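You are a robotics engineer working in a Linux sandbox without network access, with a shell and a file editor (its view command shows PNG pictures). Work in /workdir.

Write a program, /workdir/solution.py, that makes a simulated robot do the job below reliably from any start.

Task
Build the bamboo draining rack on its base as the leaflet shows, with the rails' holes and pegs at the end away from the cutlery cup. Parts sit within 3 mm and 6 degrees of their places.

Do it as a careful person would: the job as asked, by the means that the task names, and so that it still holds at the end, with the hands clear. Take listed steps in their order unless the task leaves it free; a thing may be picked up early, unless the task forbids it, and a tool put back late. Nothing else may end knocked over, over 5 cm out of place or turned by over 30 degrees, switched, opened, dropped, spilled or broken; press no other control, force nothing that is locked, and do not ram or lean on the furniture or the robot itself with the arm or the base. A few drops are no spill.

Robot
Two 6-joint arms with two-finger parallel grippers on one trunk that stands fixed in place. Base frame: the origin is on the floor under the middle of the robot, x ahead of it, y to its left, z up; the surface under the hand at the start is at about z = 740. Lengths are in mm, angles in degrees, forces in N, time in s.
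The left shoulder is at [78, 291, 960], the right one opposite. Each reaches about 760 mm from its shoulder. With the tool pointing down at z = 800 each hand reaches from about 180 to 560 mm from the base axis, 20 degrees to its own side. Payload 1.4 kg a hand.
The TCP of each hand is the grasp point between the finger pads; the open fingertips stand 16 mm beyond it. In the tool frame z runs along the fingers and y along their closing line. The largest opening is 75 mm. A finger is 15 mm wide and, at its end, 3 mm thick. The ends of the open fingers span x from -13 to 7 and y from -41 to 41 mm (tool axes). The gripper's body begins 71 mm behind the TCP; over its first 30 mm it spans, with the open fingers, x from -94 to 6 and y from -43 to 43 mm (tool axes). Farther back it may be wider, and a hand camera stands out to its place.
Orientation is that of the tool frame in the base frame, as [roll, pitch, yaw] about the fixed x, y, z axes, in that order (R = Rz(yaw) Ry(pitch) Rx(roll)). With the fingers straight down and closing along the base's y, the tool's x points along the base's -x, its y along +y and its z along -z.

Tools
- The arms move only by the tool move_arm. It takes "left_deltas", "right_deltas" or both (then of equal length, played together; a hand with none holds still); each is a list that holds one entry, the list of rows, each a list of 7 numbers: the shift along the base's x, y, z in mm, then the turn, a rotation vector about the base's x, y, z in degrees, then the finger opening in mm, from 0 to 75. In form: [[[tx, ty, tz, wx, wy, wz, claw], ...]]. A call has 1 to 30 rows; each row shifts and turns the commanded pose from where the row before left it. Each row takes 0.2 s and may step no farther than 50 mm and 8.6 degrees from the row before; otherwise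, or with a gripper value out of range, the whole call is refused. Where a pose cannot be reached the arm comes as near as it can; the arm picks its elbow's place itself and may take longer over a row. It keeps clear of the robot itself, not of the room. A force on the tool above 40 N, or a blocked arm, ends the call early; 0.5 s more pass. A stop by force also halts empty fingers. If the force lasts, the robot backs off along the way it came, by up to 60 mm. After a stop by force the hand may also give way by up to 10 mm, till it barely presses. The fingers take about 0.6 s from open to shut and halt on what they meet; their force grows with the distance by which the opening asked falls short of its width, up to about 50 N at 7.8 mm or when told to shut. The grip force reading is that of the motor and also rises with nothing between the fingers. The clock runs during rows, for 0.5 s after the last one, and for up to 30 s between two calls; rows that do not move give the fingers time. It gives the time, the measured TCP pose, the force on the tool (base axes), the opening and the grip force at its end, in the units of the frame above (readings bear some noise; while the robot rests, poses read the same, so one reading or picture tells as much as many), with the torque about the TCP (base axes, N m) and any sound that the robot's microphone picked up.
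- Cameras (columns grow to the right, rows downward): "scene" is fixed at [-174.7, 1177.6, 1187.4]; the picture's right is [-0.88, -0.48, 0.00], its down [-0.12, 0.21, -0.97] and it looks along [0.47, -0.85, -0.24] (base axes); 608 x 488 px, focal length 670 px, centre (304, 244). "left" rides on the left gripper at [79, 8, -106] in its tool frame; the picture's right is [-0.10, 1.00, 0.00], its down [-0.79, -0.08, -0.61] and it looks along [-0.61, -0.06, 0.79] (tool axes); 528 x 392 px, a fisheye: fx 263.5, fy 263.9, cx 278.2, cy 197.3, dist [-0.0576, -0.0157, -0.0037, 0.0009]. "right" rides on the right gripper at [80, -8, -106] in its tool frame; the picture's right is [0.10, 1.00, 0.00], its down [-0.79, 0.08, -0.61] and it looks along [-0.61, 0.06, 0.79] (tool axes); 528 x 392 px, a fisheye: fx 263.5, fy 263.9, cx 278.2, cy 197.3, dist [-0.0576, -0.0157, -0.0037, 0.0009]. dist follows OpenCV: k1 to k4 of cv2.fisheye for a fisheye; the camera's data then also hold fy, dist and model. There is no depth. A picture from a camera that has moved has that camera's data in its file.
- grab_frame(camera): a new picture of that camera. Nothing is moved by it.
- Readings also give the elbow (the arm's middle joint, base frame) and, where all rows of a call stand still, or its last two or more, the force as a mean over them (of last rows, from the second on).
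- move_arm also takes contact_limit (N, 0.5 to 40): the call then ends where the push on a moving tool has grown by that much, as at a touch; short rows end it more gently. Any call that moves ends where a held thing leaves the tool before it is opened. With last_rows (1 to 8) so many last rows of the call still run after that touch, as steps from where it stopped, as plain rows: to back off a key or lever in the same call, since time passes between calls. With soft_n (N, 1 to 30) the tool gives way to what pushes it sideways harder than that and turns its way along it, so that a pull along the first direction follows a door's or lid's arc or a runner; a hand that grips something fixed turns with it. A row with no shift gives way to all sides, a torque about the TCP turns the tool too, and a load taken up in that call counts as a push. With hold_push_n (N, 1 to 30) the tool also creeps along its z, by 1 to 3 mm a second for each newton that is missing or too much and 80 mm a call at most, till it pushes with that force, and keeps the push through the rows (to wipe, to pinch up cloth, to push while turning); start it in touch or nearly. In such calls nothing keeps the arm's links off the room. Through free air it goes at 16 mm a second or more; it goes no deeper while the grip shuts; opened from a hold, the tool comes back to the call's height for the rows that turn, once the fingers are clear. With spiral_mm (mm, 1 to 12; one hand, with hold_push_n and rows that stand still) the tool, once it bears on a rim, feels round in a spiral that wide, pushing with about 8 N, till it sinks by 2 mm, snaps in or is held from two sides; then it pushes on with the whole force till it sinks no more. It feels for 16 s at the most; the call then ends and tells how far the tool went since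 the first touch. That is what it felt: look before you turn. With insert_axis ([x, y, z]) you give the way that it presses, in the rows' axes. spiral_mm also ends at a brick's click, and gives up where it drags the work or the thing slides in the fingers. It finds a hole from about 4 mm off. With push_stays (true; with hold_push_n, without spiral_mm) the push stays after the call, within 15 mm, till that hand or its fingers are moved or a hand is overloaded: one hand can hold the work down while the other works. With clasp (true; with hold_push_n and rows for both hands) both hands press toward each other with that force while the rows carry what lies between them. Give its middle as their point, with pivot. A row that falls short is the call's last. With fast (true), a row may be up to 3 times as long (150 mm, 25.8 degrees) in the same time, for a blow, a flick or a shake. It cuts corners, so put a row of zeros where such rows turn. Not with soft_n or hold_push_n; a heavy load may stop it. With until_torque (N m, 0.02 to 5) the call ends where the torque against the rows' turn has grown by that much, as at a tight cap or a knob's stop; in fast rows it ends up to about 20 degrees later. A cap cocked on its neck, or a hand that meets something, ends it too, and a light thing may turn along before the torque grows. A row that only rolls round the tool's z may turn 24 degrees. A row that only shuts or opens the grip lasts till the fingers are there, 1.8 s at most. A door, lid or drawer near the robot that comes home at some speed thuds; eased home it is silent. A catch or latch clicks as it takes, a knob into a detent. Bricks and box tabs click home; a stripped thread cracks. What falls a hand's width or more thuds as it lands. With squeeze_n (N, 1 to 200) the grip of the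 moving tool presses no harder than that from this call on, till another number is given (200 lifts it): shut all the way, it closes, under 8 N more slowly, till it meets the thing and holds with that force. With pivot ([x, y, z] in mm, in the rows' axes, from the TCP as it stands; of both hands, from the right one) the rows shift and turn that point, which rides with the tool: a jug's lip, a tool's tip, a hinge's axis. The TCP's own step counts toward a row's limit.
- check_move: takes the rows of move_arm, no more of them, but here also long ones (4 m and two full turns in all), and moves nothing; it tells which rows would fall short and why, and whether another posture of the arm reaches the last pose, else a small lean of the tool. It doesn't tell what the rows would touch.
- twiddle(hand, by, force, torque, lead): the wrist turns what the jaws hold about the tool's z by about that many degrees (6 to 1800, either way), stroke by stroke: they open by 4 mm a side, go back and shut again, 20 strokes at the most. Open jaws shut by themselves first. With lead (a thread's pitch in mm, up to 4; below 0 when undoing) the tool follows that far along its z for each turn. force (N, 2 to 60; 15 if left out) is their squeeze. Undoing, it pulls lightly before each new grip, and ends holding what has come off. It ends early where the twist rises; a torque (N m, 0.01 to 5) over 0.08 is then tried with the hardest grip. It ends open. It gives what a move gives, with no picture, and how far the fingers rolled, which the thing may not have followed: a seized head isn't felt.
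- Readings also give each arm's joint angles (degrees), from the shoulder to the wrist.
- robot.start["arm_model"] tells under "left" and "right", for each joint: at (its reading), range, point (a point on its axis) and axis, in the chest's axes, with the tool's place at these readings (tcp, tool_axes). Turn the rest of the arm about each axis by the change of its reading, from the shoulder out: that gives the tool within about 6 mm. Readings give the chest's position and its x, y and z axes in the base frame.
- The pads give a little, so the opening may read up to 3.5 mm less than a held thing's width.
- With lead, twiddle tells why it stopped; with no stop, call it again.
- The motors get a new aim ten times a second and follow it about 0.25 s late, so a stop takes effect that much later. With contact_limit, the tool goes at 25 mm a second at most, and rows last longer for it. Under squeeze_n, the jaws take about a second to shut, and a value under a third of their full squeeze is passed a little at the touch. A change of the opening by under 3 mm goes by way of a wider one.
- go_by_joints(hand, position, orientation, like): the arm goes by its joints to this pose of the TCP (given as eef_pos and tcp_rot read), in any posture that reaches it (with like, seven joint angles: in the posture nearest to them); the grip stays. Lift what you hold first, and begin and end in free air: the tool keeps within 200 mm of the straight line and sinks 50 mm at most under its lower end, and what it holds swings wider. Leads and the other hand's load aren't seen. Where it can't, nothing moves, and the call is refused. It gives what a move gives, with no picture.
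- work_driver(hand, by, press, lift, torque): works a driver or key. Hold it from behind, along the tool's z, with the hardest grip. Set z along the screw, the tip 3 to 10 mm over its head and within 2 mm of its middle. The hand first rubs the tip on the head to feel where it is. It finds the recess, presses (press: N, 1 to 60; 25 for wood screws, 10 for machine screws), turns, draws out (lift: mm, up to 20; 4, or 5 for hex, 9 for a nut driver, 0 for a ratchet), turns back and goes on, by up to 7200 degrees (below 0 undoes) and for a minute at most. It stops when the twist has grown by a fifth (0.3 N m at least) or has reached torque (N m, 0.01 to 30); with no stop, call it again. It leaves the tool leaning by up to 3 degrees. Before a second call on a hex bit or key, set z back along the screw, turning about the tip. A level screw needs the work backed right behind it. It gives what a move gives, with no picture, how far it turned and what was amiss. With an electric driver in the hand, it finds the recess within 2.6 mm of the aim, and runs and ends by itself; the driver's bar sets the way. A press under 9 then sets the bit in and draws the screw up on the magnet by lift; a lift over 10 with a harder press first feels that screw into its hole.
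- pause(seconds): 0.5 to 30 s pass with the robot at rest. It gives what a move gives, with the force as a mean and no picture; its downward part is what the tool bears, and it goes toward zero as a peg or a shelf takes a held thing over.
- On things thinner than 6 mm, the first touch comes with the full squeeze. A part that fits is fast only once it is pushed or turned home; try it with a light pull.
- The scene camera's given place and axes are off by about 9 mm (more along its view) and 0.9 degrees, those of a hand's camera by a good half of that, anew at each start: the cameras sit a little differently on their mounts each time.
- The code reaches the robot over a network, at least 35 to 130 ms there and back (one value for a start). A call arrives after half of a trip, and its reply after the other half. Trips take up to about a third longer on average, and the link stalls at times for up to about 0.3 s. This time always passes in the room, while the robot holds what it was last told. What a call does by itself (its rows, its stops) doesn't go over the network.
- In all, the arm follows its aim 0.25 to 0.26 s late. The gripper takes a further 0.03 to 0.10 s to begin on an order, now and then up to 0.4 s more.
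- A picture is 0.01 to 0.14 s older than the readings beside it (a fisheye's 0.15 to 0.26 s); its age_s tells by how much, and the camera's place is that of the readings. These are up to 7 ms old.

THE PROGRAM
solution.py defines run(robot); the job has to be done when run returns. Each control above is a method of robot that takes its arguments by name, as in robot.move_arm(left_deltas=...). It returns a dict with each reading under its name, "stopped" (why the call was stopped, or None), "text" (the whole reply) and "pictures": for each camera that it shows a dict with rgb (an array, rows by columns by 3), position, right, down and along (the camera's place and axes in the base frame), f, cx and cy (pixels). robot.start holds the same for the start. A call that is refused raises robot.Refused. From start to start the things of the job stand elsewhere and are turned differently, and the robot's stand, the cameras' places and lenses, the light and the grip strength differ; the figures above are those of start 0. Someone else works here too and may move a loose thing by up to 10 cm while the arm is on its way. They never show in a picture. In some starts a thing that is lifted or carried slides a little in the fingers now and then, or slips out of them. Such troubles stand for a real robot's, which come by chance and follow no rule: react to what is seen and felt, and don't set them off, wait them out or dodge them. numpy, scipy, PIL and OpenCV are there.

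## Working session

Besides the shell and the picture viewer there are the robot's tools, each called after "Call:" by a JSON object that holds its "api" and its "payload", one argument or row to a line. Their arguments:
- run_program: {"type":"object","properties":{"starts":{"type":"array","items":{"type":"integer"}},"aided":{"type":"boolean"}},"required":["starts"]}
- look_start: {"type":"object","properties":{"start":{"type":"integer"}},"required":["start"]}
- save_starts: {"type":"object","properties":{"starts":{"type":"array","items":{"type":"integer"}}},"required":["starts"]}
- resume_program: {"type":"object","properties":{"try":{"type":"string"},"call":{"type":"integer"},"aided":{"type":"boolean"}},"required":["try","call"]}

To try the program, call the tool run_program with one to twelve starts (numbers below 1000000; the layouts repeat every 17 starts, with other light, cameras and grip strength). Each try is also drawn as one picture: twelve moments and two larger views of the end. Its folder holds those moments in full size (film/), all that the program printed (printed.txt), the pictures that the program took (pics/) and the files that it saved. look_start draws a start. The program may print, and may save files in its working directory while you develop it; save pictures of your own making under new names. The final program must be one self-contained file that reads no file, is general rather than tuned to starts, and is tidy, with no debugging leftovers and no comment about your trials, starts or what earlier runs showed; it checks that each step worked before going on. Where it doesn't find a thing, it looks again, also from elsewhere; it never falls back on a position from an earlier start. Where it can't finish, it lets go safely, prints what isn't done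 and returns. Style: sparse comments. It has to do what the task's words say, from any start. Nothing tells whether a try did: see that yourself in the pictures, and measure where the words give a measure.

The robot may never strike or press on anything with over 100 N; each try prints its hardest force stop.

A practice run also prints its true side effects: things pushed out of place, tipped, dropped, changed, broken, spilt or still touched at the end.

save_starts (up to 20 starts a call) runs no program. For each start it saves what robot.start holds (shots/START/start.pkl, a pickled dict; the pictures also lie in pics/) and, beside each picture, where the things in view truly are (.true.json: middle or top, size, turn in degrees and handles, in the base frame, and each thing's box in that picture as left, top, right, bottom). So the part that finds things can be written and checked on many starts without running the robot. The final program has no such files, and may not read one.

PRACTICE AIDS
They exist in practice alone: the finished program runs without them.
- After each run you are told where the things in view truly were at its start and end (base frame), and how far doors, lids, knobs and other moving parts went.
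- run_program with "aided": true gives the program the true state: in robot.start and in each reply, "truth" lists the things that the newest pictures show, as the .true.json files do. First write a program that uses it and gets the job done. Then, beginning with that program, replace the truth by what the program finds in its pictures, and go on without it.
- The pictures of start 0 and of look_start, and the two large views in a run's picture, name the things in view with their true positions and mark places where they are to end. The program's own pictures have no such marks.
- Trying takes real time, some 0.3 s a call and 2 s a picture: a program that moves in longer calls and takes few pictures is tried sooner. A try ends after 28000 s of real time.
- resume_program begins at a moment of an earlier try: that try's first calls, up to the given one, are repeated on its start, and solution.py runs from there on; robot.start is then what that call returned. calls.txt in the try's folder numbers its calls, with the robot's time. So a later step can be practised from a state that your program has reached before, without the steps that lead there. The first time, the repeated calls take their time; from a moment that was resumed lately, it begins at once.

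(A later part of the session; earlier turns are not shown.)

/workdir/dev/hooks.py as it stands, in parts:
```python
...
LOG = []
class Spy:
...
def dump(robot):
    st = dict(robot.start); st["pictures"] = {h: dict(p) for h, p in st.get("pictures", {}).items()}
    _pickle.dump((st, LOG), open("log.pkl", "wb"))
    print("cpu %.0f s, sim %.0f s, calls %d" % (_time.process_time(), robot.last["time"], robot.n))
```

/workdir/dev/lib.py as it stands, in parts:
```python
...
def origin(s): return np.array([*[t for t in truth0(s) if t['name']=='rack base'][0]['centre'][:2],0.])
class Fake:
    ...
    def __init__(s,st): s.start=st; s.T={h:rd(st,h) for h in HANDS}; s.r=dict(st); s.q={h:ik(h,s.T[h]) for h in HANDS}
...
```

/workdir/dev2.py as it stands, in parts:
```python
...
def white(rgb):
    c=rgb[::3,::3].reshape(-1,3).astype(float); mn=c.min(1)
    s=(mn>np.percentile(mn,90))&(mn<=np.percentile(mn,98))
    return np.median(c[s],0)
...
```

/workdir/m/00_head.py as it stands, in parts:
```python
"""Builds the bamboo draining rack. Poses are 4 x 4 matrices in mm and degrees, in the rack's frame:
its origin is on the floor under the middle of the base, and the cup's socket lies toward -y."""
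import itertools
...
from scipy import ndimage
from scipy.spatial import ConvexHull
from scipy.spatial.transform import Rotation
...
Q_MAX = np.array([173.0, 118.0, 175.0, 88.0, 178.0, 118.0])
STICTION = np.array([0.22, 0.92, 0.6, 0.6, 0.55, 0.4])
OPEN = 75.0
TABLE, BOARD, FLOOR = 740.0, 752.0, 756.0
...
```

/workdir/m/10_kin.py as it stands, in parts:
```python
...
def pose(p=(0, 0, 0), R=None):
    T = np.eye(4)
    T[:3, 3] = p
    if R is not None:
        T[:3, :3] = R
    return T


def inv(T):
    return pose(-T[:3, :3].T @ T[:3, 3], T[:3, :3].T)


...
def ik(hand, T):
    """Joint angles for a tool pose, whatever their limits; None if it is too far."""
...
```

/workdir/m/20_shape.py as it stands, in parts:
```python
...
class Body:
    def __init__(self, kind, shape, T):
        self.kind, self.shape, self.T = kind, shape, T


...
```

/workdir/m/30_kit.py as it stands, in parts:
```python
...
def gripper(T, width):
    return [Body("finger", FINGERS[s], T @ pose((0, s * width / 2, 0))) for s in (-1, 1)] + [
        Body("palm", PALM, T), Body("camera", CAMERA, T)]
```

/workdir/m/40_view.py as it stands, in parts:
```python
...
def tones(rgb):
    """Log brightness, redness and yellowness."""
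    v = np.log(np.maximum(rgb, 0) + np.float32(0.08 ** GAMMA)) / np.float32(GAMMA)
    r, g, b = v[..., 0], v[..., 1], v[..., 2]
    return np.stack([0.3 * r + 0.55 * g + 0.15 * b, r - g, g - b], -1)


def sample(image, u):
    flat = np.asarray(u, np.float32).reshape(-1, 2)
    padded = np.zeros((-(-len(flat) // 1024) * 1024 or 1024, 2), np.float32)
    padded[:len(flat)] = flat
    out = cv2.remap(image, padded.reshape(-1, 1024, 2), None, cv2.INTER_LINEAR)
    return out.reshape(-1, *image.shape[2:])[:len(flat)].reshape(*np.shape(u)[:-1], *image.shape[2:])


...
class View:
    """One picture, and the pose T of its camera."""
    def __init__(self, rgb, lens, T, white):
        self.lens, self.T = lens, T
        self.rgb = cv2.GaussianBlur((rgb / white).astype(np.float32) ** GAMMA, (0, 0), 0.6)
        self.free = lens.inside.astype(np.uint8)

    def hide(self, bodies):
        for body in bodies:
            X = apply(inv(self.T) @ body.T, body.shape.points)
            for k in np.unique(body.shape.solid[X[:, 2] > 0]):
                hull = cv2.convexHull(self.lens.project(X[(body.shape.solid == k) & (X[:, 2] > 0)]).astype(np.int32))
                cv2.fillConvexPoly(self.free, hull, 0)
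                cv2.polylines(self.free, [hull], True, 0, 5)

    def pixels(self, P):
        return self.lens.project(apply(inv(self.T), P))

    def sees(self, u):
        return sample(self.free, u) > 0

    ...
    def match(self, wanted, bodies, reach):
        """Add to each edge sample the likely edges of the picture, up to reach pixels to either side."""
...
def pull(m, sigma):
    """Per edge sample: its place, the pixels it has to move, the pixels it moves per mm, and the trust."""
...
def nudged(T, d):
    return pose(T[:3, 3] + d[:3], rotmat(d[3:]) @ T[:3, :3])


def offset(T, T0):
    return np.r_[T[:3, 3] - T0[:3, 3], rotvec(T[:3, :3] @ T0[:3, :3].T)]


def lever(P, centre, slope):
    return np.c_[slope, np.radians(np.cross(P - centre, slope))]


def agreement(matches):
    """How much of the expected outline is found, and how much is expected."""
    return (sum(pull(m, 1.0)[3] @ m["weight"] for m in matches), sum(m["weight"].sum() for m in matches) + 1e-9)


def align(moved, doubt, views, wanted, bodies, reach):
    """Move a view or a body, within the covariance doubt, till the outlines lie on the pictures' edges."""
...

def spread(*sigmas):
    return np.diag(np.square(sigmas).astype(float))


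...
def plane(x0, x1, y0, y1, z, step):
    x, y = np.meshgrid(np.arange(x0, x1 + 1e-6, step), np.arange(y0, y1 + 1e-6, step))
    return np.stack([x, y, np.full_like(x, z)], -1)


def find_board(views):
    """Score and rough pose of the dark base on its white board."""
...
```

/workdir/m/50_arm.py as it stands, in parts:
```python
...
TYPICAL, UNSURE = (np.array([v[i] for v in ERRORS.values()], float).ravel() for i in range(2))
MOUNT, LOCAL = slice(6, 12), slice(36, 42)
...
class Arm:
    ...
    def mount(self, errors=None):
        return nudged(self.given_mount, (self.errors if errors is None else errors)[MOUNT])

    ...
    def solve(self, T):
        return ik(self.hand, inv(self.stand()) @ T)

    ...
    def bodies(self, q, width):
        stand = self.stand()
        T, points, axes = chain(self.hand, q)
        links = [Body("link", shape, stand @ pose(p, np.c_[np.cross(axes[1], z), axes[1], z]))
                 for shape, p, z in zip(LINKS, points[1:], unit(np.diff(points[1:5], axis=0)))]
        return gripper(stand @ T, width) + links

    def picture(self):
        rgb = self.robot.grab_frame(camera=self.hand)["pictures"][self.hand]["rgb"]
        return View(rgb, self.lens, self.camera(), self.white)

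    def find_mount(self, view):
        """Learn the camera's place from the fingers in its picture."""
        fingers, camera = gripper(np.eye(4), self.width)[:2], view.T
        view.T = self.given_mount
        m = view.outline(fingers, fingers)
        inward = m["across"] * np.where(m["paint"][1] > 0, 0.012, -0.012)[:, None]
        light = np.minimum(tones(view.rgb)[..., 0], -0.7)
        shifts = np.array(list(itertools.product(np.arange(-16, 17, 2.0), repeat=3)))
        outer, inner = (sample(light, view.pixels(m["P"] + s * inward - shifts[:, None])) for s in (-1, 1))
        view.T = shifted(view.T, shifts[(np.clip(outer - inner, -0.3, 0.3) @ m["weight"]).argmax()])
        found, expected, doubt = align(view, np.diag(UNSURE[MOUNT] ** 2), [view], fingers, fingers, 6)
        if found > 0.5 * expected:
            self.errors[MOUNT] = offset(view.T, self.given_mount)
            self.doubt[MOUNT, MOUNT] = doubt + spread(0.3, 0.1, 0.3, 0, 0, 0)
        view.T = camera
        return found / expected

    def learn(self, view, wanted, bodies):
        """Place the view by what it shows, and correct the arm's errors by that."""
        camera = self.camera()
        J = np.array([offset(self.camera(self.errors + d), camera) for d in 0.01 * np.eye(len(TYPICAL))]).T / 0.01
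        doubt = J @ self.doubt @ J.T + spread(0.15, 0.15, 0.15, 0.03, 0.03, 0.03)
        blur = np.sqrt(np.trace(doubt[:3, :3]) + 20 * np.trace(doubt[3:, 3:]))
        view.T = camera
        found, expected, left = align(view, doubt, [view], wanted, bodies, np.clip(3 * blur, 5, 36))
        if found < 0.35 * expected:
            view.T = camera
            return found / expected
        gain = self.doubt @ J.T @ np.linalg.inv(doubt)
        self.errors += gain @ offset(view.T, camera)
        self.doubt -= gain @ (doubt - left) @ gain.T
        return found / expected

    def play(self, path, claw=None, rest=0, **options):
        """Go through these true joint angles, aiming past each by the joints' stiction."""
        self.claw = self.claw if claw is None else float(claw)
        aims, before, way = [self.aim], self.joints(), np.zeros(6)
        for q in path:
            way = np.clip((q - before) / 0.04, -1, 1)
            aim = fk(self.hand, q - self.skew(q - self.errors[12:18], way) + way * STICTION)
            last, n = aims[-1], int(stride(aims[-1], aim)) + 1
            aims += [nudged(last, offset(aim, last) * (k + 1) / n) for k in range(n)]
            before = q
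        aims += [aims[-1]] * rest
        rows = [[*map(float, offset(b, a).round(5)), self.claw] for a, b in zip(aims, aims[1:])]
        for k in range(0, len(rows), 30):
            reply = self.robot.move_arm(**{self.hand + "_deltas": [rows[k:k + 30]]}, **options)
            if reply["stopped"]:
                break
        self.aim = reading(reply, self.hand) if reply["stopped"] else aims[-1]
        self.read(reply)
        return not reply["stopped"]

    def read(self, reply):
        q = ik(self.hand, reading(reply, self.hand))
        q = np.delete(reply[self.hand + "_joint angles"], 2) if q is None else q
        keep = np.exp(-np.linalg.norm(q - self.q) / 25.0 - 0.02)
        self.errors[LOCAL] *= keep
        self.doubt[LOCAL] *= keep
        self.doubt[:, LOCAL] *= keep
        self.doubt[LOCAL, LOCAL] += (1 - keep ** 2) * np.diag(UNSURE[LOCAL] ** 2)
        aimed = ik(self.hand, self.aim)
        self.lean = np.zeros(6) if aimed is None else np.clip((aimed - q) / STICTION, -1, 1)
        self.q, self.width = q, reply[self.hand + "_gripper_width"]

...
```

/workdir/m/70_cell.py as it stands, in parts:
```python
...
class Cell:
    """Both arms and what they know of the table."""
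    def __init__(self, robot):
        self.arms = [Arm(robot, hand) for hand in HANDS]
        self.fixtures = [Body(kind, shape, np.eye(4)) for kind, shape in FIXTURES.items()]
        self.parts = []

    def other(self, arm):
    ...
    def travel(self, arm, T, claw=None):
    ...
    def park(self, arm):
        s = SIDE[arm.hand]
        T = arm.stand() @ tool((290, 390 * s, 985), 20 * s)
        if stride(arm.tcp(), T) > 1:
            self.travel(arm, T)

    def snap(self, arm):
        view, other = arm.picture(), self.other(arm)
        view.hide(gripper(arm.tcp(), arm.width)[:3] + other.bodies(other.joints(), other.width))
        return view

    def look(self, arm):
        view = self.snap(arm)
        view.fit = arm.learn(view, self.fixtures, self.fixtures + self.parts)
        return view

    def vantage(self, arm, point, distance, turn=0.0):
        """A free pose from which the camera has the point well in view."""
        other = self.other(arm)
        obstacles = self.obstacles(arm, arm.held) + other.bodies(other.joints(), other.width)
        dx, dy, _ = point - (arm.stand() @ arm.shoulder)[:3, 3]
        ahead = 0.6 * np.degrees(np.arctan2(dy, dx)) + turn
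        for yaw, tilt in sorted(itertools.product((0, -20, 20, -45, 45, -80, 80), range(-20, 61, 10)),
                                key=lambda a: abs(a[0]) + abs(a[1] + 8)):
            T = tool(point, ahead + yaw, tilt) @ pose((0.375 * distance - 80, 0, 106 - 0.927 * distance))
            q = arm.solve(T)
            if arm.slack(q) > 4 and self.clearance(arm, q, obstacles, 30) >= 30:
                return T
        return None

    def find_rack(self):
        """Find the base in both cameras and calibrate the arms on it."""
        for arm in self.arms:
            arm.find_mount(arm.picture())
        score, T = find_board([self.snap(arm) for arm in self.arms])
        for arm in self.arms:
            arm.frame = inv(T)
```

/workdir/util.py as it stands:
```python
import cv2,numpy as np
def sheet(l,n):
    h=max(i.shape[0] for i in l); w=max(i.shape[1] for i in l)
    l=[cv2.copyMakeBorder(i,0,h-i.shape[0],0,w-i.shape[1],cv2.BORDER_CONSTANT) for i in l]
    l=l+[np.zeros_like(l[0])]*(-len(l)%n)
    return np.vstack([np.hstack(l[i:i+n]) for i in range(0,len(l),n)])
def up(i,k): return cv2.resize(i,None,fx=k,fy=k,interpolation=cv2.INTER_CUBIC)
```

```bash
cd /workdir && cat >> dev/lib.py <<'E'
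def load(run):
    st,L=pickle.load(open(glob.glob(f'/workdir/runs/{run}*/log.pkl' if '_' not in run else f'/workdir/runs/{run}/log.pkl')[0],'rb'))
    return st,L
def rgbof(e): return cv2.imdecode(e['pic']['rgb'],1)
E
cat > t6.py <<'E'
exec(open('dev/lib.py').read())
st,L=load('007'); G=[e for n,k,e in L if 'T' in e]
cv2.imwrite('v/a.png',sheet([rgbof(e)[...,::-1] for e in G[:8]],4))
c=Cell(Fake(st)); a=c.arms[0]; a.find_mount(a.picture()); a.frame=pose(-origin(13))
P=[e for e in G if e.get('probe')][:31]; D=[]
for e in P:
    v=View(rgbof(e),a.lens,e['T'],a.white); v.hide(gripper(v.T@inv(a.mount()),75)[:3])
    align(v,spread(5,5,5,2,2,2),[v],c.fixtures,c.fixtures,5)
    qt=ik('left',inv(a.frame)@v.T@inv(a.mount())); D.append(np.r_[e['q'],ik('left',e['aim'])-e['q'],qt-e['q']])
D=np.array(D); D[:,:6]-=D[:,:6].mean(0); D[:,12:]-=D[:,12:].mean(0); print(D)
E
python t6.py
```

```text
[[-0.32 -0.98  0.58  0.5  -0.52 -0.16  0.34  1.03 -0.8  -0.51  0.38  0.07 -0.14 -0.04 -0.04  0.21 -0.09  0.01]
 [-0.24 -0.4  -0.09  0.49 -0.42 -0.17  0.39  0.72 -0.3  -0.32  0.44  0.21 -0.15 -0.01 -0.01  0.05 -0.05  0.01]
 [-0.19 -0.37 -0.15  0.51 -0.42 -0.13  0.47  0.97 -0.43 -0.16  0.61  0.28 -0.14 -0.03  0.04  0.03 -0.05 -0.04]
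 [ 0.05 -0.13 -0.12  0.43 -0.03  0.11  0.36  1.   -0.64  0.1   0.38  0.16 -0.14 -0.01 -0.    0.05 -0.05 -0.04]
 [ 0.11  0.26 -0.33  0.66 -0.02  0.07  0.44  0.89 -0.61  0.06  0.55  0.32 -0.14 -0.19  0.08 -0.1  -0.07 -0.01]
 [ 0.31  0.52 -0.58  0.73  0.37  0.27  0.37  0.91 -0.54  0.16  0.32  0.24 -0.13 -0.07  0.1  -0.16 -0.08 -0.06]
 [ 0.42  0.51 -0.4   0.56  0.36  0.28  0.39  1.19 -0.9   0.51  0.49  0.35 -0.14  0.05 -0.09  0.01 -0.07  0.01]
 [ 0.43  0.58 -0.55  0.64  0.36  0.29  0.25  0.85 -0.57  0.25  0.32  0.22 -0.13  0.06 -0.1  -0.03 -0.07 -0.  ]
 [ 0.42  0.6  -0.59  0.66  0.36  0.29  0.12  0.55 -0.34  0.05  0.16  0.1  -0.12  0.01 -0.01 -0.11 -0.06  0.01]
 [ 0.29  0.52 -0.53  0.48  0.27  0.25  0.12  0.35 -0.23  0.05  0.09  0.02  0.03  0.05 -0.07  0.02  0.05  0.06]
 [ 0.24  0.57 -0.63  0.63  0.26  0.3   0.04  0.02  0.05 -0.27 -0.07 -0.15  0.08  0.03 -0.04 -0.07  0.04  0.  ]
 [ 0.22  0.66 -0.62  0.54  0.26  0.28 -0.07 -0.34  0.23 -0.36 -0.24 -0.25  0.09  0.02 -0.03 -0.09  0.03  0.02]
 [ 0.11  0.64 -0.67  0.51  0.27  0.27 -0.09 -0.59  0.46 -0.52 -0.4  -0.36  0.2  -0.01  0.07 -0.12  0.04  0.04]
 [ 0.08  0.58 -0.14 -0.16  0.27  0.25 -0.2  -0.81  0.11 -0.02 -0.57 -0.45  0.2  -0.02  0.09 -0.03  0.02  0.05]
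 [-0.01  0.51 -0.02 -0.31  0.07  0.25 -0.24 -1.01  0.16 -0.06 -0.53 -0.58  0.24  0.    0.05  0.05  0.12  0.03]
 [-0.08  0.21  0.25 -0.37 -0.02 -0.12 -0.3  -0.99  0.07 -0.17 -0.62 -0.33  0.17  0.01  0.02 -0.09  0.12  0.04]
 [-0.12 -0.26  0.73 -0.88 -0.02 -0.06 -0.39 -0.79 -0.23  0.15 -0.77 -0.51  0.2   0.1  -0.07  0.09  0.12 -0.03]
 [-0.4  -0.04  0.34 -0.6  -0.32 -0.24 -0.24 -1.29  0.34 -0.31 -0.65 -0.45  0.19 -0.1   0.26 -0.13  0.1   0.03]
 [-0.47 -0.4   0.6  -0.79 -0.32 -0.31 -0.31 -1.21  0.26 -0.29 -0.81 -0.5   0.23  0.09 -0.01  0.08  0.1   0.08]
 [-0.45 -0.46  0.77 -0.79 -0.32 -0.29 -0.19 -0.87 -0.08 -0.11 -0.65 -0.4   0.2   0.    0.08  0.    0.1   0.07]
 [-0.29 -0.6   1.17 -1.06 -0.32 -0.23 -0.22 -0.45 -0.67  0.34 -0.48 -0.34  0.04 -0.01  0.04  0.05  0.1   0.  ]
 [-0.42 -0.59  0.42 -0.52 -0.32 -0.26  0.04 -0.19 -0.1  -0.02 -0.31 -0.19  0.16  0.03 -0.08  0.12  0.1   0.02]
 [-0.27 -0.57  0.33 -0.46 -0.22 -0.21  0.03  0.06 -0.19  0.09 -0.25 -0.12  0.01  0.04 -0.07  0.13 -0.   -0.03]
 [-0.29 -0.53  0.27 -0.44 -0.22 -0.23  0.18  0.3  -0.31  0.26 -0.08  0.02  0.04 -0.04  0.07  0.04 -0.   -0.01]
 [-0.19 -0.5   0.25 -0.34 -0.22 -0.23  0.21  0.55 -0.47  0.34  0.08  0.14 -0.07 -0.05  0.06 -0.    0.   -0.  ]
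 [-0.16 -0.52  0.3  -0.38 -0.22 -0.2   0.31  0.84 -0.7   0.56  0.25  0.23 -0.1   0.02 -0.08  0.1  -0.   -0.05]
 [-0.03 -0.4   0.19 -0.29 -0.12 -0.17  0.32  1.   -0.77  0.65  0.31  0.32 -0.12  0.02 -0.06  0.01 -0.04  0.  ]
 [ 0.04 -0.39  0.23 -0.34 -0.02 -0.09  0.37  1.27 -0.98  0.87  0.38  0.36 -0.14  0.04 -0.12  0.06 -0.12 -0.09]
 [ 0.24 -0.01 -0.18 -0.02  0.17 -0.    0.31  1.16 -0.76  0.74  0.35  0.39 -0.16  0.05 -0.13  0.06 -0.09 -0.07]
 [ 0.4   0.31 -0.29  0.07  0.37  0.06  0.28  1.12 -0.83  0.83  0.31  0.45 -0.1  -0.02 -0.02 -0.04 -0.04 -0.02]
 [ 0.55  0.68 -0.55  0.35  0.67  0.11  0.27  1.03 -0.75  0.72  0.18  0.52 -0.15 -0.02  0.06 -0.19 -0.14 -0.05]]
```

View /workdir/v/a.png

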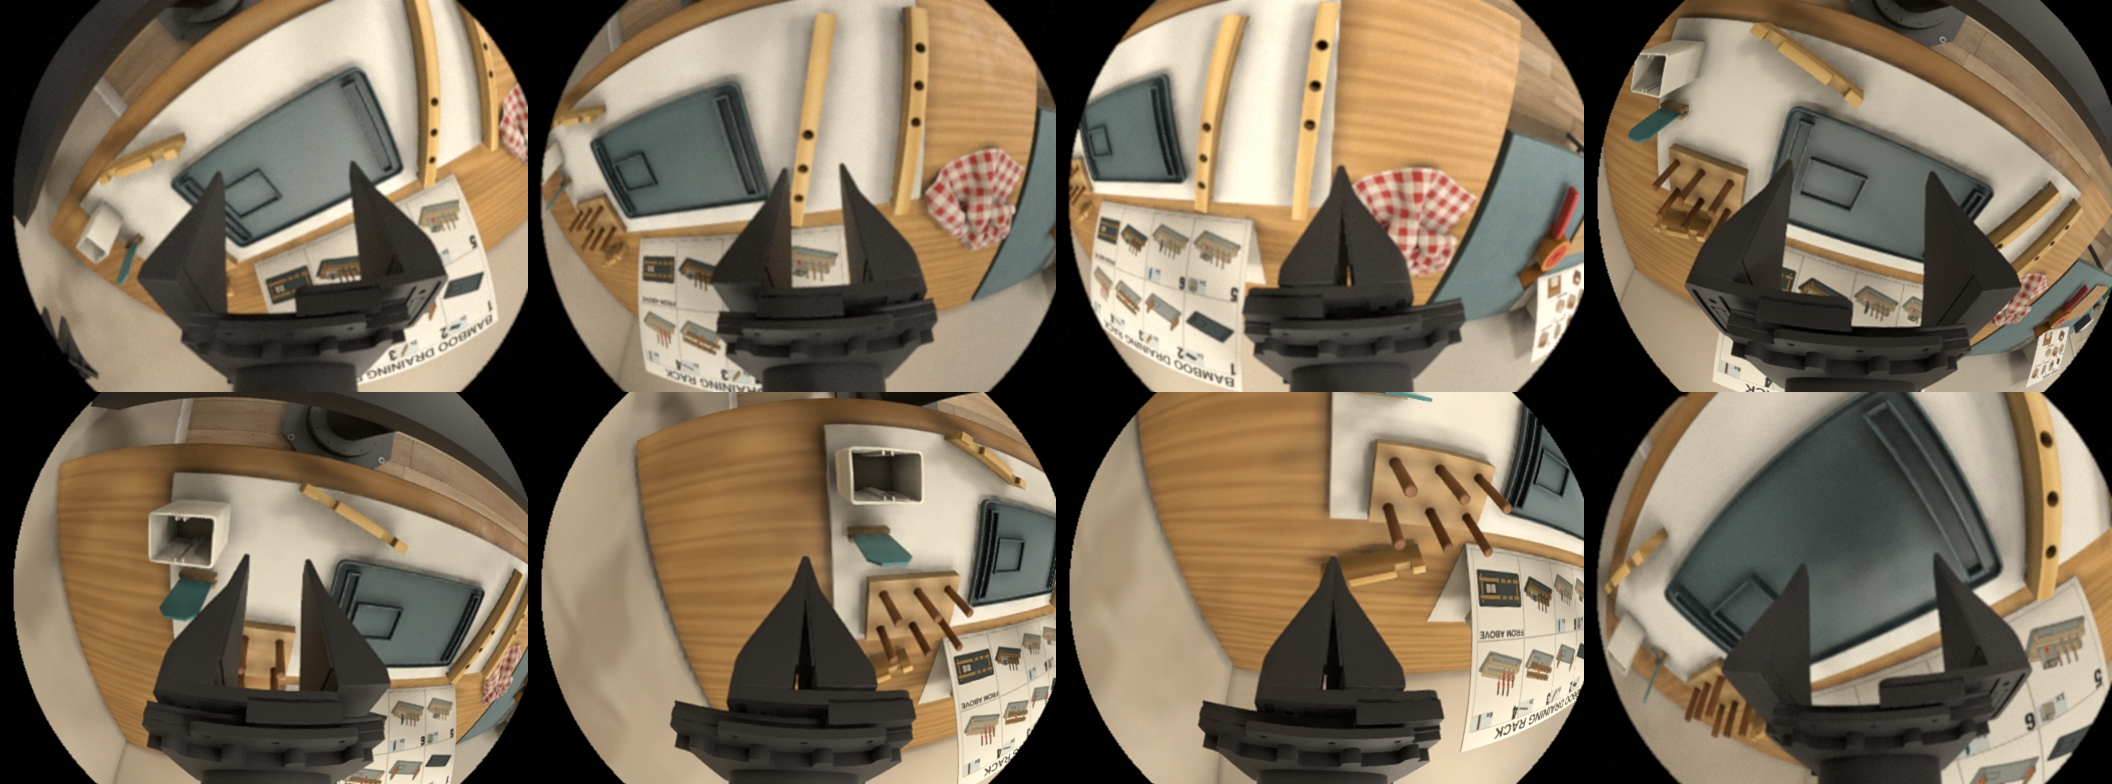

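```bash
cd /workdir && python - <<'E'
s=open('m/40_view.py').read()
i=s.index('def agreement'); j=s.index('def spread')
s=s[:i]+'''def agreement(matches, body=None):
    """How much of the expected outline, of one body or of all, is found, and how much is expected."""
    found, expected = 0.0, 1e-9
    for m in matches:
        weight = m["weight"] * (m["body"] == m["bodies"].index(body) if body else 1)
        found, expected = found + pull(m, 1.0)[3] @ weight, expected + weight.sum()
    return found, expected


def align(movers, views, wanted, bodies, reach):
    """Move views and bodies, each within its doubt, till the wanted outlines lie on the pictures' edges."""
    starts, stiffness = [mover.T for mover in movers], np.linalg.inv(block_diag(*(mover.doubt for mover in movers)))
    while True:
        matches = [view.match(wanted, bodies, reach) for view in views]
        for sigma in np.maximum(reach * np.array([0.45, 0.33, 0.25]), 1.0):
            H, b = stiffness.copy(), -stiffness @ np.hstack([offset(mover.T, T) for mover, T in zip(movers, starts)])
            for m in matches:
                P, miss, slope, trust = pull(m, sigma)
                J = np.hstack([lever(P, mover.T[:3, 3], slope) * (-1 if isinstance(mover, View) else
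                                                                  m["body"][:, None] == bodies.index(mover))
                               for mover in movers])
                w = 0.5 * trust * m["weight"] / sigma
                H += J.T @ (J * w[:, None])
                b += J.T @ (w * miss)
            for mover, step in zip(movers, np.linalg.solve(H, b).reshape(-1, 6)):
                mover.T = nudged(mover.T, step)
        if reach <= 3:
            break
        reach = max(3, 0.5 * reach)
    doubt = np.linalg.inv(H)
    for k, mover in enumerate(movers):
        mover.doubt = doubt[6 * k:6 * k + 6, 6 * k:6 * k + 6]
    return matches


'''+s[j:]
s=s.replace('''        self.lens, self.T = lens, T
''','''        self.lens, self.T, self.doubt = lens, T, None
''')
s=s.replace('''    def pixels(self, P):''','''    def balance(self):
        """Scale the colours so that the board is white."""
        u = self.pixels(plane(-160, 120, -360, 360, BOARD, 8.0))
        colours = sample(self.rgb, u)[self.sees(u)]
        light, red, yellow = tones(colours).T
        colours = colours[(light > -0.6) & (np.abs(red) < 0.06) & (np.abs(yellow) < 0.12)]
        if len(colours) > 60:
            self.rgb /= np.median(colours[colours[:, 1] >= np.median(colours[:, 1])], 0)

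    def pixels(self, P):''')
open('m/40_view.py','w').write(s)
s=open('m/00_head.py').read()
s=s.replace("from scipy.spatial import ConvexHull","from scipy.linalg import block_diag\nfrom scipy.spatial import ConvexHull").replace("0.22, 0.92, 0.6, 0.6, 0.55, 0.4","0.26, 0.92, 0.6, 0.55, 0.52, 0.4")
s=s.replace('''in the rack's frame:
its origin is on the floor under the middle of the base, and the cup's socket lies toward -y.''','''in the parts board's frame:
its origin is on the floor under the place of the base, and the holders of the small parts lie toward -y.''')
open('m/00_head.py','w').write(s)
s=open('m/20_shape.py').read()
s=s.replace('''    def __init__(self, kind, shape, T):
        self.kind, self.shape, self.T = kind, shape, T''','''    def __init__(self, kind, shape, T, doubt=None):
        self.kind, self.shape, self.T, self.doubt = kind, shape, T, doubt
        self.place = None''')
open('m/20_shape.py','w').write(s)
s=open('m/50_arm.py').read()
s=s.replace('''        found, expected, doubt = align(view, np.diag(UNSURE[MOUNT] ** 2), [view], fingers, fingers, 6)
''','''        view.doubt = np.diag(UNSURE[MOUNT] ** 2)
        found, expected = agreement(align([view], [view], fingers, fingers, 6))
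''').replace("= doubt + spread(0.3, 0.1","= view.doubt + spread(0.3, 0.1")
i=s.index('    def learn'); j=s.index('    def play')
s=s[:i]+'''    def learn(self, view, loose, wanted, bodies):
        """Place the view by what it shows, and correct the arm's errors and the loose bodies by that."""
        camera, before = self.camera(), [(body.T, body.doubt) for body in loose]
        J = np.array([offset(self.camera(self.errors + d), camera) for d in 0.01 * np.eye(len(TYPICAL))]).T / 0.01
        doubt = J @ self.doubt @ J.T + spread(0.15, 0.15, 0.15, 0.03, 0.03, 0.03)
        blur = np.sqrt(sum(np.diag(d) @ (1, 1, 1, 20, 20, 20) for d in [doubt] + [body.doubt for body in loose]))
        view.T, view.doubt = camera, doubt
        matches = align([view] + loose, [view], wanted, bodies, np.clip(3 * blur, 6, 36))
        found, expected = agreement(matches)
        if found > 0.3 * expected:
            gain = self.doubt @ J.T @ np.linalg.inv(doubt)
            self.errors += gain @ offset(view.T, camera)
            self.doubt -= gain @ (doubt - view.doubt) @ gain.T
        else:
            view.T = camera
            for body, state in zip(loose, before):
                body.T, body.doubt = state
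        return matches

'''+s[j:]
s=s.replace("np.clip((aimed - q) / STICTION, -1, 1)","np.tanh(2.5 * (aimed - q) / STICTION)")
open('m/50_arm.py','w').write(s)
s=open('m/70_cell.py').read()
s=s.replace('''        self.parts = []
''','''        self.base, self.parts = self.fixtures[0], []
        self.base.doubt = spread(3, 3, 0.01, 0.01, 0.01, 1)
''')
s=s.replace('''        view.fit = arm.learn(view, self.fixtures, self.fixtures + self.parts)
''','''        view.balance()
        matches = arm.learn(view, [self.base], self.fixtures, self.fixtures + self.parts)
        view.fit = np.divide(*agreement(matches))
''').replace("(0.375 * distance - 80, 0, 106 - 0.927 * distance)","(0.31 * distance - 80, 0, 106 - 0.95 * distance)")
open('m/70_cell.py','w').write(s)
E
cat > dev/survey1.py <<'E'
def run(robot):
    robot = Spy(robot)
    try:
        cell = Cell(robot); cell.find_rack()
        L, R = cell.arms
        cell.park(R)
        for arm, pts in ((L, ((-40, 40), (-40, 230), (-20, 400))), (R, ((-40, -60), (-80, -240), (-70, -430), (100, -440), (140, -300)))):
            for i, p in enumerate(pts):
                T = cell.vantage(arm, np.array([*p, 760.]), 310)
                if T is None: print("no vantage", p); continue
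                cell.travel(arm, T, 0)
                if i == 0:
                    v = cell.snap(arm); v.T = inv(arm.frame) @ v.T
                    arm.frame = inv(find_board([v])[1])
                v = cell.look(arm); LOG[-1][2].update(T=v.T, q=arm.q, lean=arm.lean, free=v.free, hand=arm.hand, white=arm.white)
                print(round(v.fit, 2), end=' ')
            cell.park(arm)
        print(offset(cell.base.T, np.eye(4))[[0, 1, 5]])
    finally:
        dump(robot)
E
cat > t6.py <<'E'
exec(open('dev/lib.py').read()); exec(open('dev/hooks.py').read()); exec(open('dev/survey1.py').read())
os.chdir('/tmp')
for s in (3,):
    try: run(Fake(pickle.load(open(f'/workdir/shots/{s}/start.pkl','rb'))))
    except Trouble as e: print(s,e)
E
python t6.py; ./build.sh dev/hooks.py dev/survey1.py
```

```text
0.0 0.0 0.03 0.0 cpu 2 s, sim 17 s, calls 16
3 no free way for the right arm
```

Call:
{"api": "run_program", "payload": {
  "starts": [18,22,23,24,25,26,27,28],
  "aided": true
}}

```text
start 18: the program ran to its end; ended at 26 s after 25 calls; force stops 0; side effects: none; picture: runs/008_start18/film.png
truly, at the start (base frame, mm): bamboo end piece middle [284.0, 39.0, 774.0], turned 65.0 degrees; drilled bamboo rail middle [404.0, 225.0, 768.0], turned 0.0 degrees; brown peg middle [469.0, -190.0, 794.0], turned 90.0 degrees; brown peg middle [524.0, -190.0, 794.0], turned 90.0 degrees; brown peg middle [469.0, -240.0, 794.0], turned 90.0 degrees; bamboo end piece middle [517.0, -385.0, 770.0], turned -35.0 degrees; drilled bamboo rail middle [435.0, 360.0, 768.0], turned -3.0 degrees; brown peg middle [524.0, -240.0, 794.0], turned 90.0 degrees; brown peg middle [469.0, -290.0, 794.0], turned 90.0 degrees; brown peg middle [524.0, -290.0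, 794.0], turned 90.0 degrees; cutlery cup middle [314.0, -310.0, 794.0], turned -90.0 degrees; cup divider middle [389.0, -310.0, 804.0], turned -90.0 degrees; rack base middle [424.0, 15.0, 760.0], turned -90.0 degrees; white parts board middle [404.0, 15.0, 755.0], turned -90.0 degrees; rack leaflet middle [692.0, 100.0, 873.0], turned -94.0 degrees
truly, at the end (base frame, mm): bamboo end piece middle [284.0, 39.0, 774.0], turned 65.0 degrees; drilled bamboo rail middle [404.0, 225.0, 768.0], turned 0.0 degrees; brown peg middle [469.0, -190.0, 794.0], turned 90.0 degrees; brown peg middle [524.0, -190.0, 794.0], turned 90.0 degrees; brown peg middle [469.0, -240.0, 794.0], turned 90.0 degrees; bamboo end piece middle [517.0, -385.0, 770.0], turned -35.0 degrees; drilled bamboo rail middle [435.0, 360.0, 768.0], turned -3.0 degrees; brown peg middle [524.0, -240.0, 794.0], turned 90.0 degrees; brown peg middle [469.0, -290.0, 794.0], turned 90.0 degrees; brown peg middle [524.0, -290.0, 794.0], turned 90.0 degrees; cutlery cup middle [314.0, -310.0, 794.0], turned -90.0 degrees; cup divider middle [389.0, -310.0, 804.0], turned -90.0 degrees; red napkin middle [612.0, 530.0, 755.0], its own corners [[661.0, 568.0, 741.0], [715.0, 516.0, 741.0], [564.0, 431.0, 746.0], [530.0, 632.0, 741.0]], 35% lying open
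0.62 0.55 0.55 0.57 0.51 0.5 0.5 0.47 [-0.06 -0.09 -0.09]
cpu 2 s, sim 26 s, calls 25

start 22: the program ran to its end; ended at 29 s after 25 calls; force stops 0; side effects: none; picture: runs/008_start22/film.png
truly, at the start (base frame, mm): bamboo end piece middle [446.0, -221.0, 774.0], turned 5.0 degrees; drilled bamboo rail middle [354.0, 325.0, 768.0], turned 0.0 degrees; brown peg middle [419.0, -90.0, 794.0], turned 90.0 degrees; brown peg middle [474.0, -90.0, 794.0], turned 90.0 degrees; brown peg middle [419.0, -140.0, 794.0], turned 90.0 degrees; bamboo end piece middle [289.0, -140.0, 774.0], turned -180.0 degrees; drilled bamboo rail middle [385.0, 406.0, 768.0], turned 171.0 degrees; brown peg middle [474.0, -140.0, 794.0], turned 90.0 degrees; brown peg middle [419.0, -190.0, 794.0], turned 90.0 degrees; brown peg middle [474.0, -190.0, 794.0], turned 90.0 degrees; cutlery cup middle [264.0, -210.0, 794.0], turned -90.0 degrees; cup divider middle [339.0, -210.0, 804.0], turned -90.0 degrees; rack base middle [374.0, 115.0, 760.0], turned -90.0 degrees; white parts board middle [354.0, 115.0, 755.0], turned -90.0 degrees; rack leaflet middle [663.0, 113.0, 873.0], turned -80.0 degrees
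truly, at the end (base frame, mm): bamboo end piece middle [446.0, -221.0, 774.0], turned 5.0 degrees; drilled bamboo rail middle [354.0, 325.0, 768.0], turned 0.0 degrees; brown peg middle [419.0, -90.0, 794.0], turned 90.0 degrees; brown peg middle [474.0, -90.0, 794.0], turned 90.0 degrees; brown peg middle [419.0, -140.0, 794.0], turned 90.0 degrees; bamboo end piece middle [289.0, -140.0, 774.0], turned -180.0 degrees; drilled bamboo rail middle [385.0, 406.0, 768.0], turned 171.0 degrees; brown peg middle [474.0, -140.0, 794.0], turned 90.0 degrees; brown peg middle [419.0, -190.0, 794.0], turned 90.0 degrees; brown peg middle [474.0, -190.0, 794.0], turned 90.0 degrees; cutlery cup middle [264.0, -210.0, 794.0], turned -90.0 degrees; cup divider middle [339.0, -210.0, 804.0], turned -90.0 degrees; rack base middle [374.0, 115.0, 760.0], turned -90.0 degrees; white parts board middle [354.0, 115.0, 755.0], turned -90.0 degrees; red napkin middle [562.0, 630.0, 755.0], its own corners [[611.0, 669.0, 741.0], [665.0, 616.0, 741.0], [514.0, 531.0, 746.0], [480.0, 732.0, 741.0]], 35% lying open
0.63 0.63 0.6 0.53 0.52 0.48 0.36 0.4 [-0.27 -0.08 -0.14]
cpu 2 s, sim 29 s, calls 25

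start 23: the program ran to its end; ended at 26 s after 25 calls; force stops 0; side effects: none; picture: runs/008_start23/film.png
truly, at the start (base frame, mm): bamboo end piece middle [301.0, -178.0, 774.0], turned 99.0 degrees; drilled bamboo rail middle [404.0, 175.0, 768.0], turned 0.0 degrees; brown peg middle [469.0, -240.0, 794.0], turned 90.0 degrees; brown peg middle [524.0, -240.0, 794.0], turned 90.0 degrees; brown peg middle [469.0, -290.0, 794.0], turned 90.0 degrees; bamboo end piece middle [432.0, -281.0, 774.0], turned -86.0 degrees; drilled bamboo rail middle [418.0, 270.0, 768.0], turned -176.0 degrees; brown peg middle [524.0, -290.0, 794.0], turned 90.0 degrees; brown peg middle [469.0, -340.0, 794.0], turned 90.0 degrees; brown peg middle [524.0, -340.0, 794.0], turned 90.0 degrees; cutlery cup middle [314.0, -360.0, 794.0], turned -90.0 degrees; cup divider middle [389.0, -360.0, 804.0], turned -90.0 degrees; rack base middle [424.0, -35.0, 760.0], turned -90.0 degrees; white parts board middle [404.0, -35.0, 755.0], turned -90.0 degrees
truly, at the end (base frame, mm): bamboo end piece middle [301.0, -178.0, 774.0], turned 99.0 degrees; drilled bamboo rail middle [404.0, 175.0, 768.0], turned 0.0 degrees; brown peg middle [469.0, -240.0, 794.0], turned 90.0 degrees; brown peg middle [524.0, -240.0, 794.0], turned 90.0 degrees; brown peg middle [469.0, -290.0, 794.0], turned 90.0 degrees; bamboo end piece middle [432.0, -281.0, 774.0], turned -86.0 degrees; drilled bamboo rail middle [418.0, 270.0, 768.0], turned -176.0 degrees; brown peg middle [524.0, -290.0, 794.0], turned 90.0 degrees; brown peg middle [469.0, -340.0, 794.0], turned 90.0 degrees; brown peg middle [524.0, -340.0, 794.0], turned 90.0 degrees; cutlery cup middle [314.0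, -360.0, 794.0], turned -90.0 degrees; cup divider middle [389.0, -360.0, 804.0], turned -90.0 degrees; red napkin middle [612.0, 480.0, 755.0], its own corners [[661.0, 518.0, 741.0], [715.0, 466.0, 741.0], [564.0, 381.0, 746.0], [530.0, 582.0, 741.0]], 35% lying open; white parts board middle [404.0, -35.0, 755.0], turned -90.0 degrees; rack base middle [424.0, -35.0, 760.0], turned -90.0 degrees
0.61 0.63 0.61 0.61 0.54 0.47 0.47 0.48 [-0.31  0.09 -0.13]
cpu 2 s, sim 26 s, calls 25

start 24: the program ran to its end; ended at 26 s after 25 calls; force stops 0; side effects: none; picture: runs/008_start24/film.png
truly, at the start (base frame, mm): bamboo end piece middle [538.0, -307.0, 746.0], turned 95.0 degrees; drilled bamboo rail middle [354.0, 275.0, 768.0], turned 0.0 degrees; brown peg middle [419.0, -140.0, 794.0], turned 90.0 degrees; brown peg middle [474.0, -140.0, 794.0], turned 90.0 degrees; brown peg middle [419.0, -190.0, 794.0], turned 90.0 degrees; bamboo end piece middle [274.0, -150.0, 774.0], turned 13.0 degrees; drilled bamboo rail middle [321.0, 427.0, 768.0], turned 56.0 degrees; brown peg middle [474.0, -190.0, 794.0], turned 90.0 degrees; brown peg middle [419.0, -240.0, 794.0], turned 90.0 degrees; brown peg middle [474.0, -240.0, 794.0], turned 90.0 degrees; cutlery cup middle [244.0, -267.0, 794.0], turned -169.0 degrees; cup divider middle [339.0, -260.0, 804.0], turned -90.0 degrees; rack base middle [374.0, 65.0, 760.0], turned -90.0 degrees; white parts board middle [354.0, 65.0, 755.0], turned -90.0 degrees; rack leaflet middle [637.0, 32.0, 873.0], turned -91.0 degrees
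truly, at the end (base frame, mm): bamboo end piece middle [538.0, -307.0, 746.0], turned 95.0 degrees; drilled bamboo rail middle [354.0, 275.0, 768.0], turned 0.0 degrees; brown peg middle [419.0, -140.0, 794.0], turned 90.0 degrees; brown peg middle [474.0, -140.0, 794.0], turned 90.0 degrees; brown peg middle [419.0, -190.0, 794.0], turned 90.0 degrees; bamboo end piece middle [274.0, -150.0, 774.0], turned 13.0 degrees; drilled bamboo rail middle [321.0, 427.0, 768.0], turned 56.0 degrees; brown peg middle [474.0, -190.0, 794.0], turned 90.0 degrees; brown peg middle [419.0, -240.0, 794.0], turned 90.0 degrees; brown peg middle [474.0, -240.0, 794.0], turned 90.0 degrees; cutlery cup middle [244.0, -267.0, 794.0], turned -169.0 degrees; cup divider middle [339.0, -260.0, 804.0], turned -90.0 degrees; red napkin middle [562.0, 580.0, 755.0], its own corners [[611.0, 618.0, 741.0], [665.0, 566.0, 741.0], [514.0, 481.0, 746.0], [480.0, 682.0, 741.0]], 35% lying open; rack base middle [374.0, 65.0, 760.0], turned -90.0 degrees; white parts board middle [354.0, 65.0, 755.0], turned -90.0 degrees
0.63 0.63 0.55 0.65 0.57 0.52 0.46 0.47 [-0.2  -0.17 -0.11]
cpu 2 s, sim 26 s, calls 25

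start 25: the program ran to its end; ended at 27 s after 25 calls; force stops 0; side effects: none; picture: runs/008_start25/film.png
truly, at the start (base frame, mm): bamboo end piece middle [639.0, -299.0, 770.0], turned 154.0 degrees; drilled bamboo rail middle [454.0, 275.0, 768.0], turned 0.0 degrees; brown peg middle [519.0, -140.0, 794.0], turned 90.0 degrees; brown peg middle [574.0, -140.0, 794.0], turned 90.0 degrees; brown peg middle [519.0, -190.0, 794.0], turned 90.0 degrees; bamboo end piece middle [331.0, -103.0, 774.0], turned 86.0 degrees; drilled bamboo rail middle [454.0, 350.0, 768.0], turned 0.0 degrees; brown peg middle [574.0, -190.0, 794.0], turned 90.0 degrees; brown peg middle [519.0, -240.0, 794.0], turned 90.0 degrees; brown peg middle [574.0, -240.0, 794.0], turned 90.0 degrees; cutlery cup middle [326.0, -268.0, 794.0], turned 129.0 degrees; cup divider middle [439.0, -260.0, 804.0], turned -90.0 degrees; rack base middle [474.0, 65.0, 760.0], turned -90.0 degrees; white parts board middle [454.0, 65.0, 755.0], turned -90.0 degrees
truly, at the end (base frame, mm): bamboo end piece middle [639.0, -299.0, 770.0], turned 154.0 degrees; drilled bamboo rail middle [454.0, 275.0, 768.0], turned 0.0 degrees; brown peg middle [519.0, -140.0, 794.0], turned 90.0 degrees; brown peg middle [574.0, -140.0, 794.0], turned 90.0 degrees; brown peg middle [519.0, -190.0, 794.0], turned 90.0 degrees; bamboo end piece middle [331.0, -103.0, 774.0], turned 86.0 degrees; drilled bamboo rail middle [454.0, 350.0, 768.0], turned 0.0 degrees; brown peg middle [574.0, -190.0, 794.0], turned 90.0 degrees; brown peg middle [519.0, -240.0, 794.0], turned 90.0 degrees; brown peg middle [574.0, -240.0, 794.0], turned 90.0 degrees; cutlery cup middle [326.0, -268.0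, 794.0], turned 129.0 degrees; cup divider middle [439.0, -260.0, 804.0], turned -90.0 degrees; rack base middle [474.0, 65.0, 760.0], turned -90.0 degrees
0.62 0.64 0.6 0.57 0.51 0.48 0.49 0.56 [-0.17 -0.1  -0.08]
cpu 2 s, sim 27 s, calls 25

start 26: the program ran to its end; ended at 27 s after 25 calls; force stops 0; side effects: none; picture: runs/008_start26/film.png
truly, at the start (base frame, mm): bamboo end piece middle [320.0, 18.0, 774.0], turned -120.0 degrees; drilled bamboo rail middle [454.0, 275.0, 768.0], turned 0.0 degrees; brown peg middle [519.0, -140.0, 794.0], turned 90.0 degrees; brown peg middle [574.0, -140.0, 794.0], turned 90.0 degrees; brown peg middle [519.0, -190.0, 794.0], turned 90.0 degrees; bamboo end piece middle [636.0, -289.0, 746.0], turned 98.0 degrees; drilled bamboo rail middle [437.0, 329.0, 768.0], turned 172.0 degrees; brown peg middle [574.0, -190.0, 794.0], turned 90.0 degrees; brown peg middle [519.0, -240.0, 794.0], turned 90.0 degrees; brown peg middle [574.0, -240.0, 794.0], turned 90.0 degrees; cutlery cup middle [364.0, -260.0, 794.0], turned -90.0 degrees; cup divider middle [439.0, -260.0, 804.0], turned -90.0 degrees; rack base middle [474.0, 65.0, 760.0], turned -90.0 degrees; white parts board middle [454.0, 65.0, 755.0], turned -90.0 degrees
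truly, at the end (base frame, mm): bamboo end piece middle [320.0, 18.0, 774.0], turned -120.0 degrees; drilled bamboo rail middle [454.0, 275.0, 768.0], turned 0.0 degrees; brown peg middle [519.0, -140.0, 794.0], turned 90.0 degrees; brown peg middle [574.0, -140.0, 794.0], turned 90.0 degrees; brown peg middle [519.0, -190.0, 794.0], turned 90.0 degrees; bamboo end piece middle [636.0, -289.0, 746.0], turned 98.0 degrees; drilled bamboo rail middle [437.0, 329.0, 768.0], turned 172.0 degrees; brown peg middle [574.0, -190.0, 794.0], turned 90.0 degrees; brown peg middle [519.0, -240.0, 794.0], turned 90.0 degrees; brown peg middle [574.0, -240.0, 794.0], turned 90.0 degrees; cutlery cup middle [364.0, -260.0, 794.0], turned -90.0 degrees; cup divider middle [439.0, -260.0, 804.0], turned -90.0 degrees; rack base middle [474.0, 65.0, 760.0], turned -90.0 degrees
0.57 0.62 0.54 0.53 0.52 0.49 0.51 0.52 [-0.05  0.13 -0.12]
cpu 2 s, sim 27 s, calls 25

start 27: the program ran to its end; ended at 29 s after 25 calls; force stops 0; side effects: none; picture: runs/008_start27/film.png
truly, at the start (base frame, mm): bamboo end piece middle [511.0, -308.0, 746.0], turned 26.0 degrees; drilled bamboo rail middle [404.0, 325.0, 768.0], turned 0.0 degrees; brown peg middle [469.0, -90.0, 794.0], turned 90.0 degrees; brown peg middle [524.0, -90.0, 794.0], turned 90.0 degrees; brown peg middle [469.0, -140.0, 794.0], turned 90.0 degrees; bamboo end piece middle [294.0, -81.0, 774.0], turned 23.0 degrees; drilled bamboo rail middle [425.0, 491.0, 768.0], turned -75.0 degrees; brown peg middle [524.0, -140.0, 794.0], turned 90.0 degrees; brown peg middle [469.0, -190.0, 794.0], turned 90.0 degrees; brown peg middle [524.0, -190.0, 794.0], turned 90.0 degrees; cutlery cup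 middle [314.0, -210.0, 794.0], turned -90.0 degrees; cup divider middle [389.0, -210.0, 804.0], turned -90.0 degrees; rack base middle [424.0, 115.0, 760.0], turned -90.0 degrees; white parts board middle [404.0, 115.0, 755.0], turned -90.0 degrees; rack leaflet middle [708.0, 97.0, 873.0], turned -81.0 degrees
truly, at the end (base frame, mm): bamboo end piece middle [511.0, -308.0, 746.0], turned 26.0 degrees; drilled bamboo rail middle [404.0, 325.0, 768.0], turned 0.0 degrees; brown peg middle [469.0, -90.0, 794.0], turned 90.0 degrees; brown peg middle [524.0, -90.0, 794.0], turned 90.0 degrees; brown peg middle [469.0, -140.0, 794.0], turned 90.0 degrees; bamboo end piece middle [294.0, -81.0, 774.0], turned 23.0 degrees; drilled bamboo rail middle [425.0, 491.0, 768.0], turned -75.0 degrees; brown peg middle [524.0, -140.0, 794.0], turned 90.0 degrees; brown peg middle [469.0, -190.0, 794.0], turned 90.0 degrees; brown peg middle [524.0, -190.0, 794.0], turned 90.0 degrees; cutlery cup middle [314.0, -210.0, 794.0], turned -90.0 degrees; cup divider middle [389.0, -210.0, 804.0], turned -90.0 degrees; rack base middle [424.0, 115.0, 760.0], turned -90.0 degrees; white parts board middle [404.0, 115.0, 755.0], turned -90.0 degrees
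0.65 0.64 0.59 0.58 0.55 0.54 0.54 0.55 [ 0.01 -0.3  -0.13]
cpu 2 s, sim 29 s, calls 25

start 28: the program ran to its end; ended at 26 s after 25 calls; force stops 0; side effects: none; picture: runs/008_start28/film.png
truly, at the start (base frame, mm): bamboo end piece middle [238.0, -12.0, 762.0], turned 92.0 degrees; drilled bamboo rail middle [404.0, 275.0, 768.0], turned 0.0 degrees; brown peg middle [469.0, -140.0, 794.0], turned 90.0 degrees; brown peg middle [524.0, -140.0, 794.0], turned 90.0 degrees; brown peg middle [469.0, -190.0, 794.0], turned 90.0 degrees; bamboo end piece middle [370.0, -355.0, 762.0], turned 177.0 degrees; drilled bamboo rail middle [383.0, 447.0, 767.0], turned 55.0 degrees; brown peg middle [524.0, -190.0, 794.0], turned 90.0 degrees; brown peg middle [469.0, -240.0, 794.0], turned 90.0 degrees; brown peg middle [524.0, -240.0, 794.0], turned 90.0 degrees; cutlery cup middle [314.0, -260.0, 794.0], turned -90.0 degrees; cup divider middle [389.0, -260.0, 804.0], turned -90.0 degrees; rack base middle [424.0, 65.0, 760.0], turned -90.0 degrees; white parts board middle [404.0, 65.0, 755.0], turned -90.0 degrees; rack leaflet middle [689.0, 1.0, 873.0], turned -89.0 degrees
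truly, at the end (base frame, mm): bamboo end piece middle [238.0, -12.0, 762.0], turned 92.0 degrees; drilled bamboo rail middle [404.0, 275.0, 768.0], turned 0.0 degrees; brown peg middle [469.0, -140.0, 794.0], turned 90.0 degrees; brown peg middle [524.0, -140.0, 794.0], turned 90.0 degrees; brown peg middle [469.0, -190.0, 794.0], turned 90.0 degrees; bamboo end piece middle [370.0, -355.0, 762.0], turned 177.0 degrees; drilled bamboo rail middle [383.0, 447.0, 767.0], turned 55.0 degrees; brown peg middle [524.0, -190.0, 794.0], turned 90.0 degrees; brown peg middle [469.0, -240.0, 794.0], turned 90.0 degrees; brown peg middle [524.0, -240.0, 794.0], turned 90.0 degrees; cutlery cup middle [314.0, -260.0, 794.0], turned -90.0 degrees; cup divider middle [389.0, -260.0, 804.0], turned -90.0 degrees; rack base middle [424.0, 65.0, 760.0], turned -90.0 degrees; white parts board middle [404.0, 65.0, 755.0], turned -90.0 degrees; red napkin middle [612.0, 580.0, 755.0], its own corners [[661.0, 618.0, 741.0], [715.0, 566.0, 741.0], [564.0, 481.0, 746.0], [530.0, 682.0, 741.0]], 35% lying open
0.67 0.59 0.56 0.59 0.6 0.54 0.54 0.54 [-0.02 -0.12 -0.15]
cpu 2 s, sim 26 s, calls 25
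```

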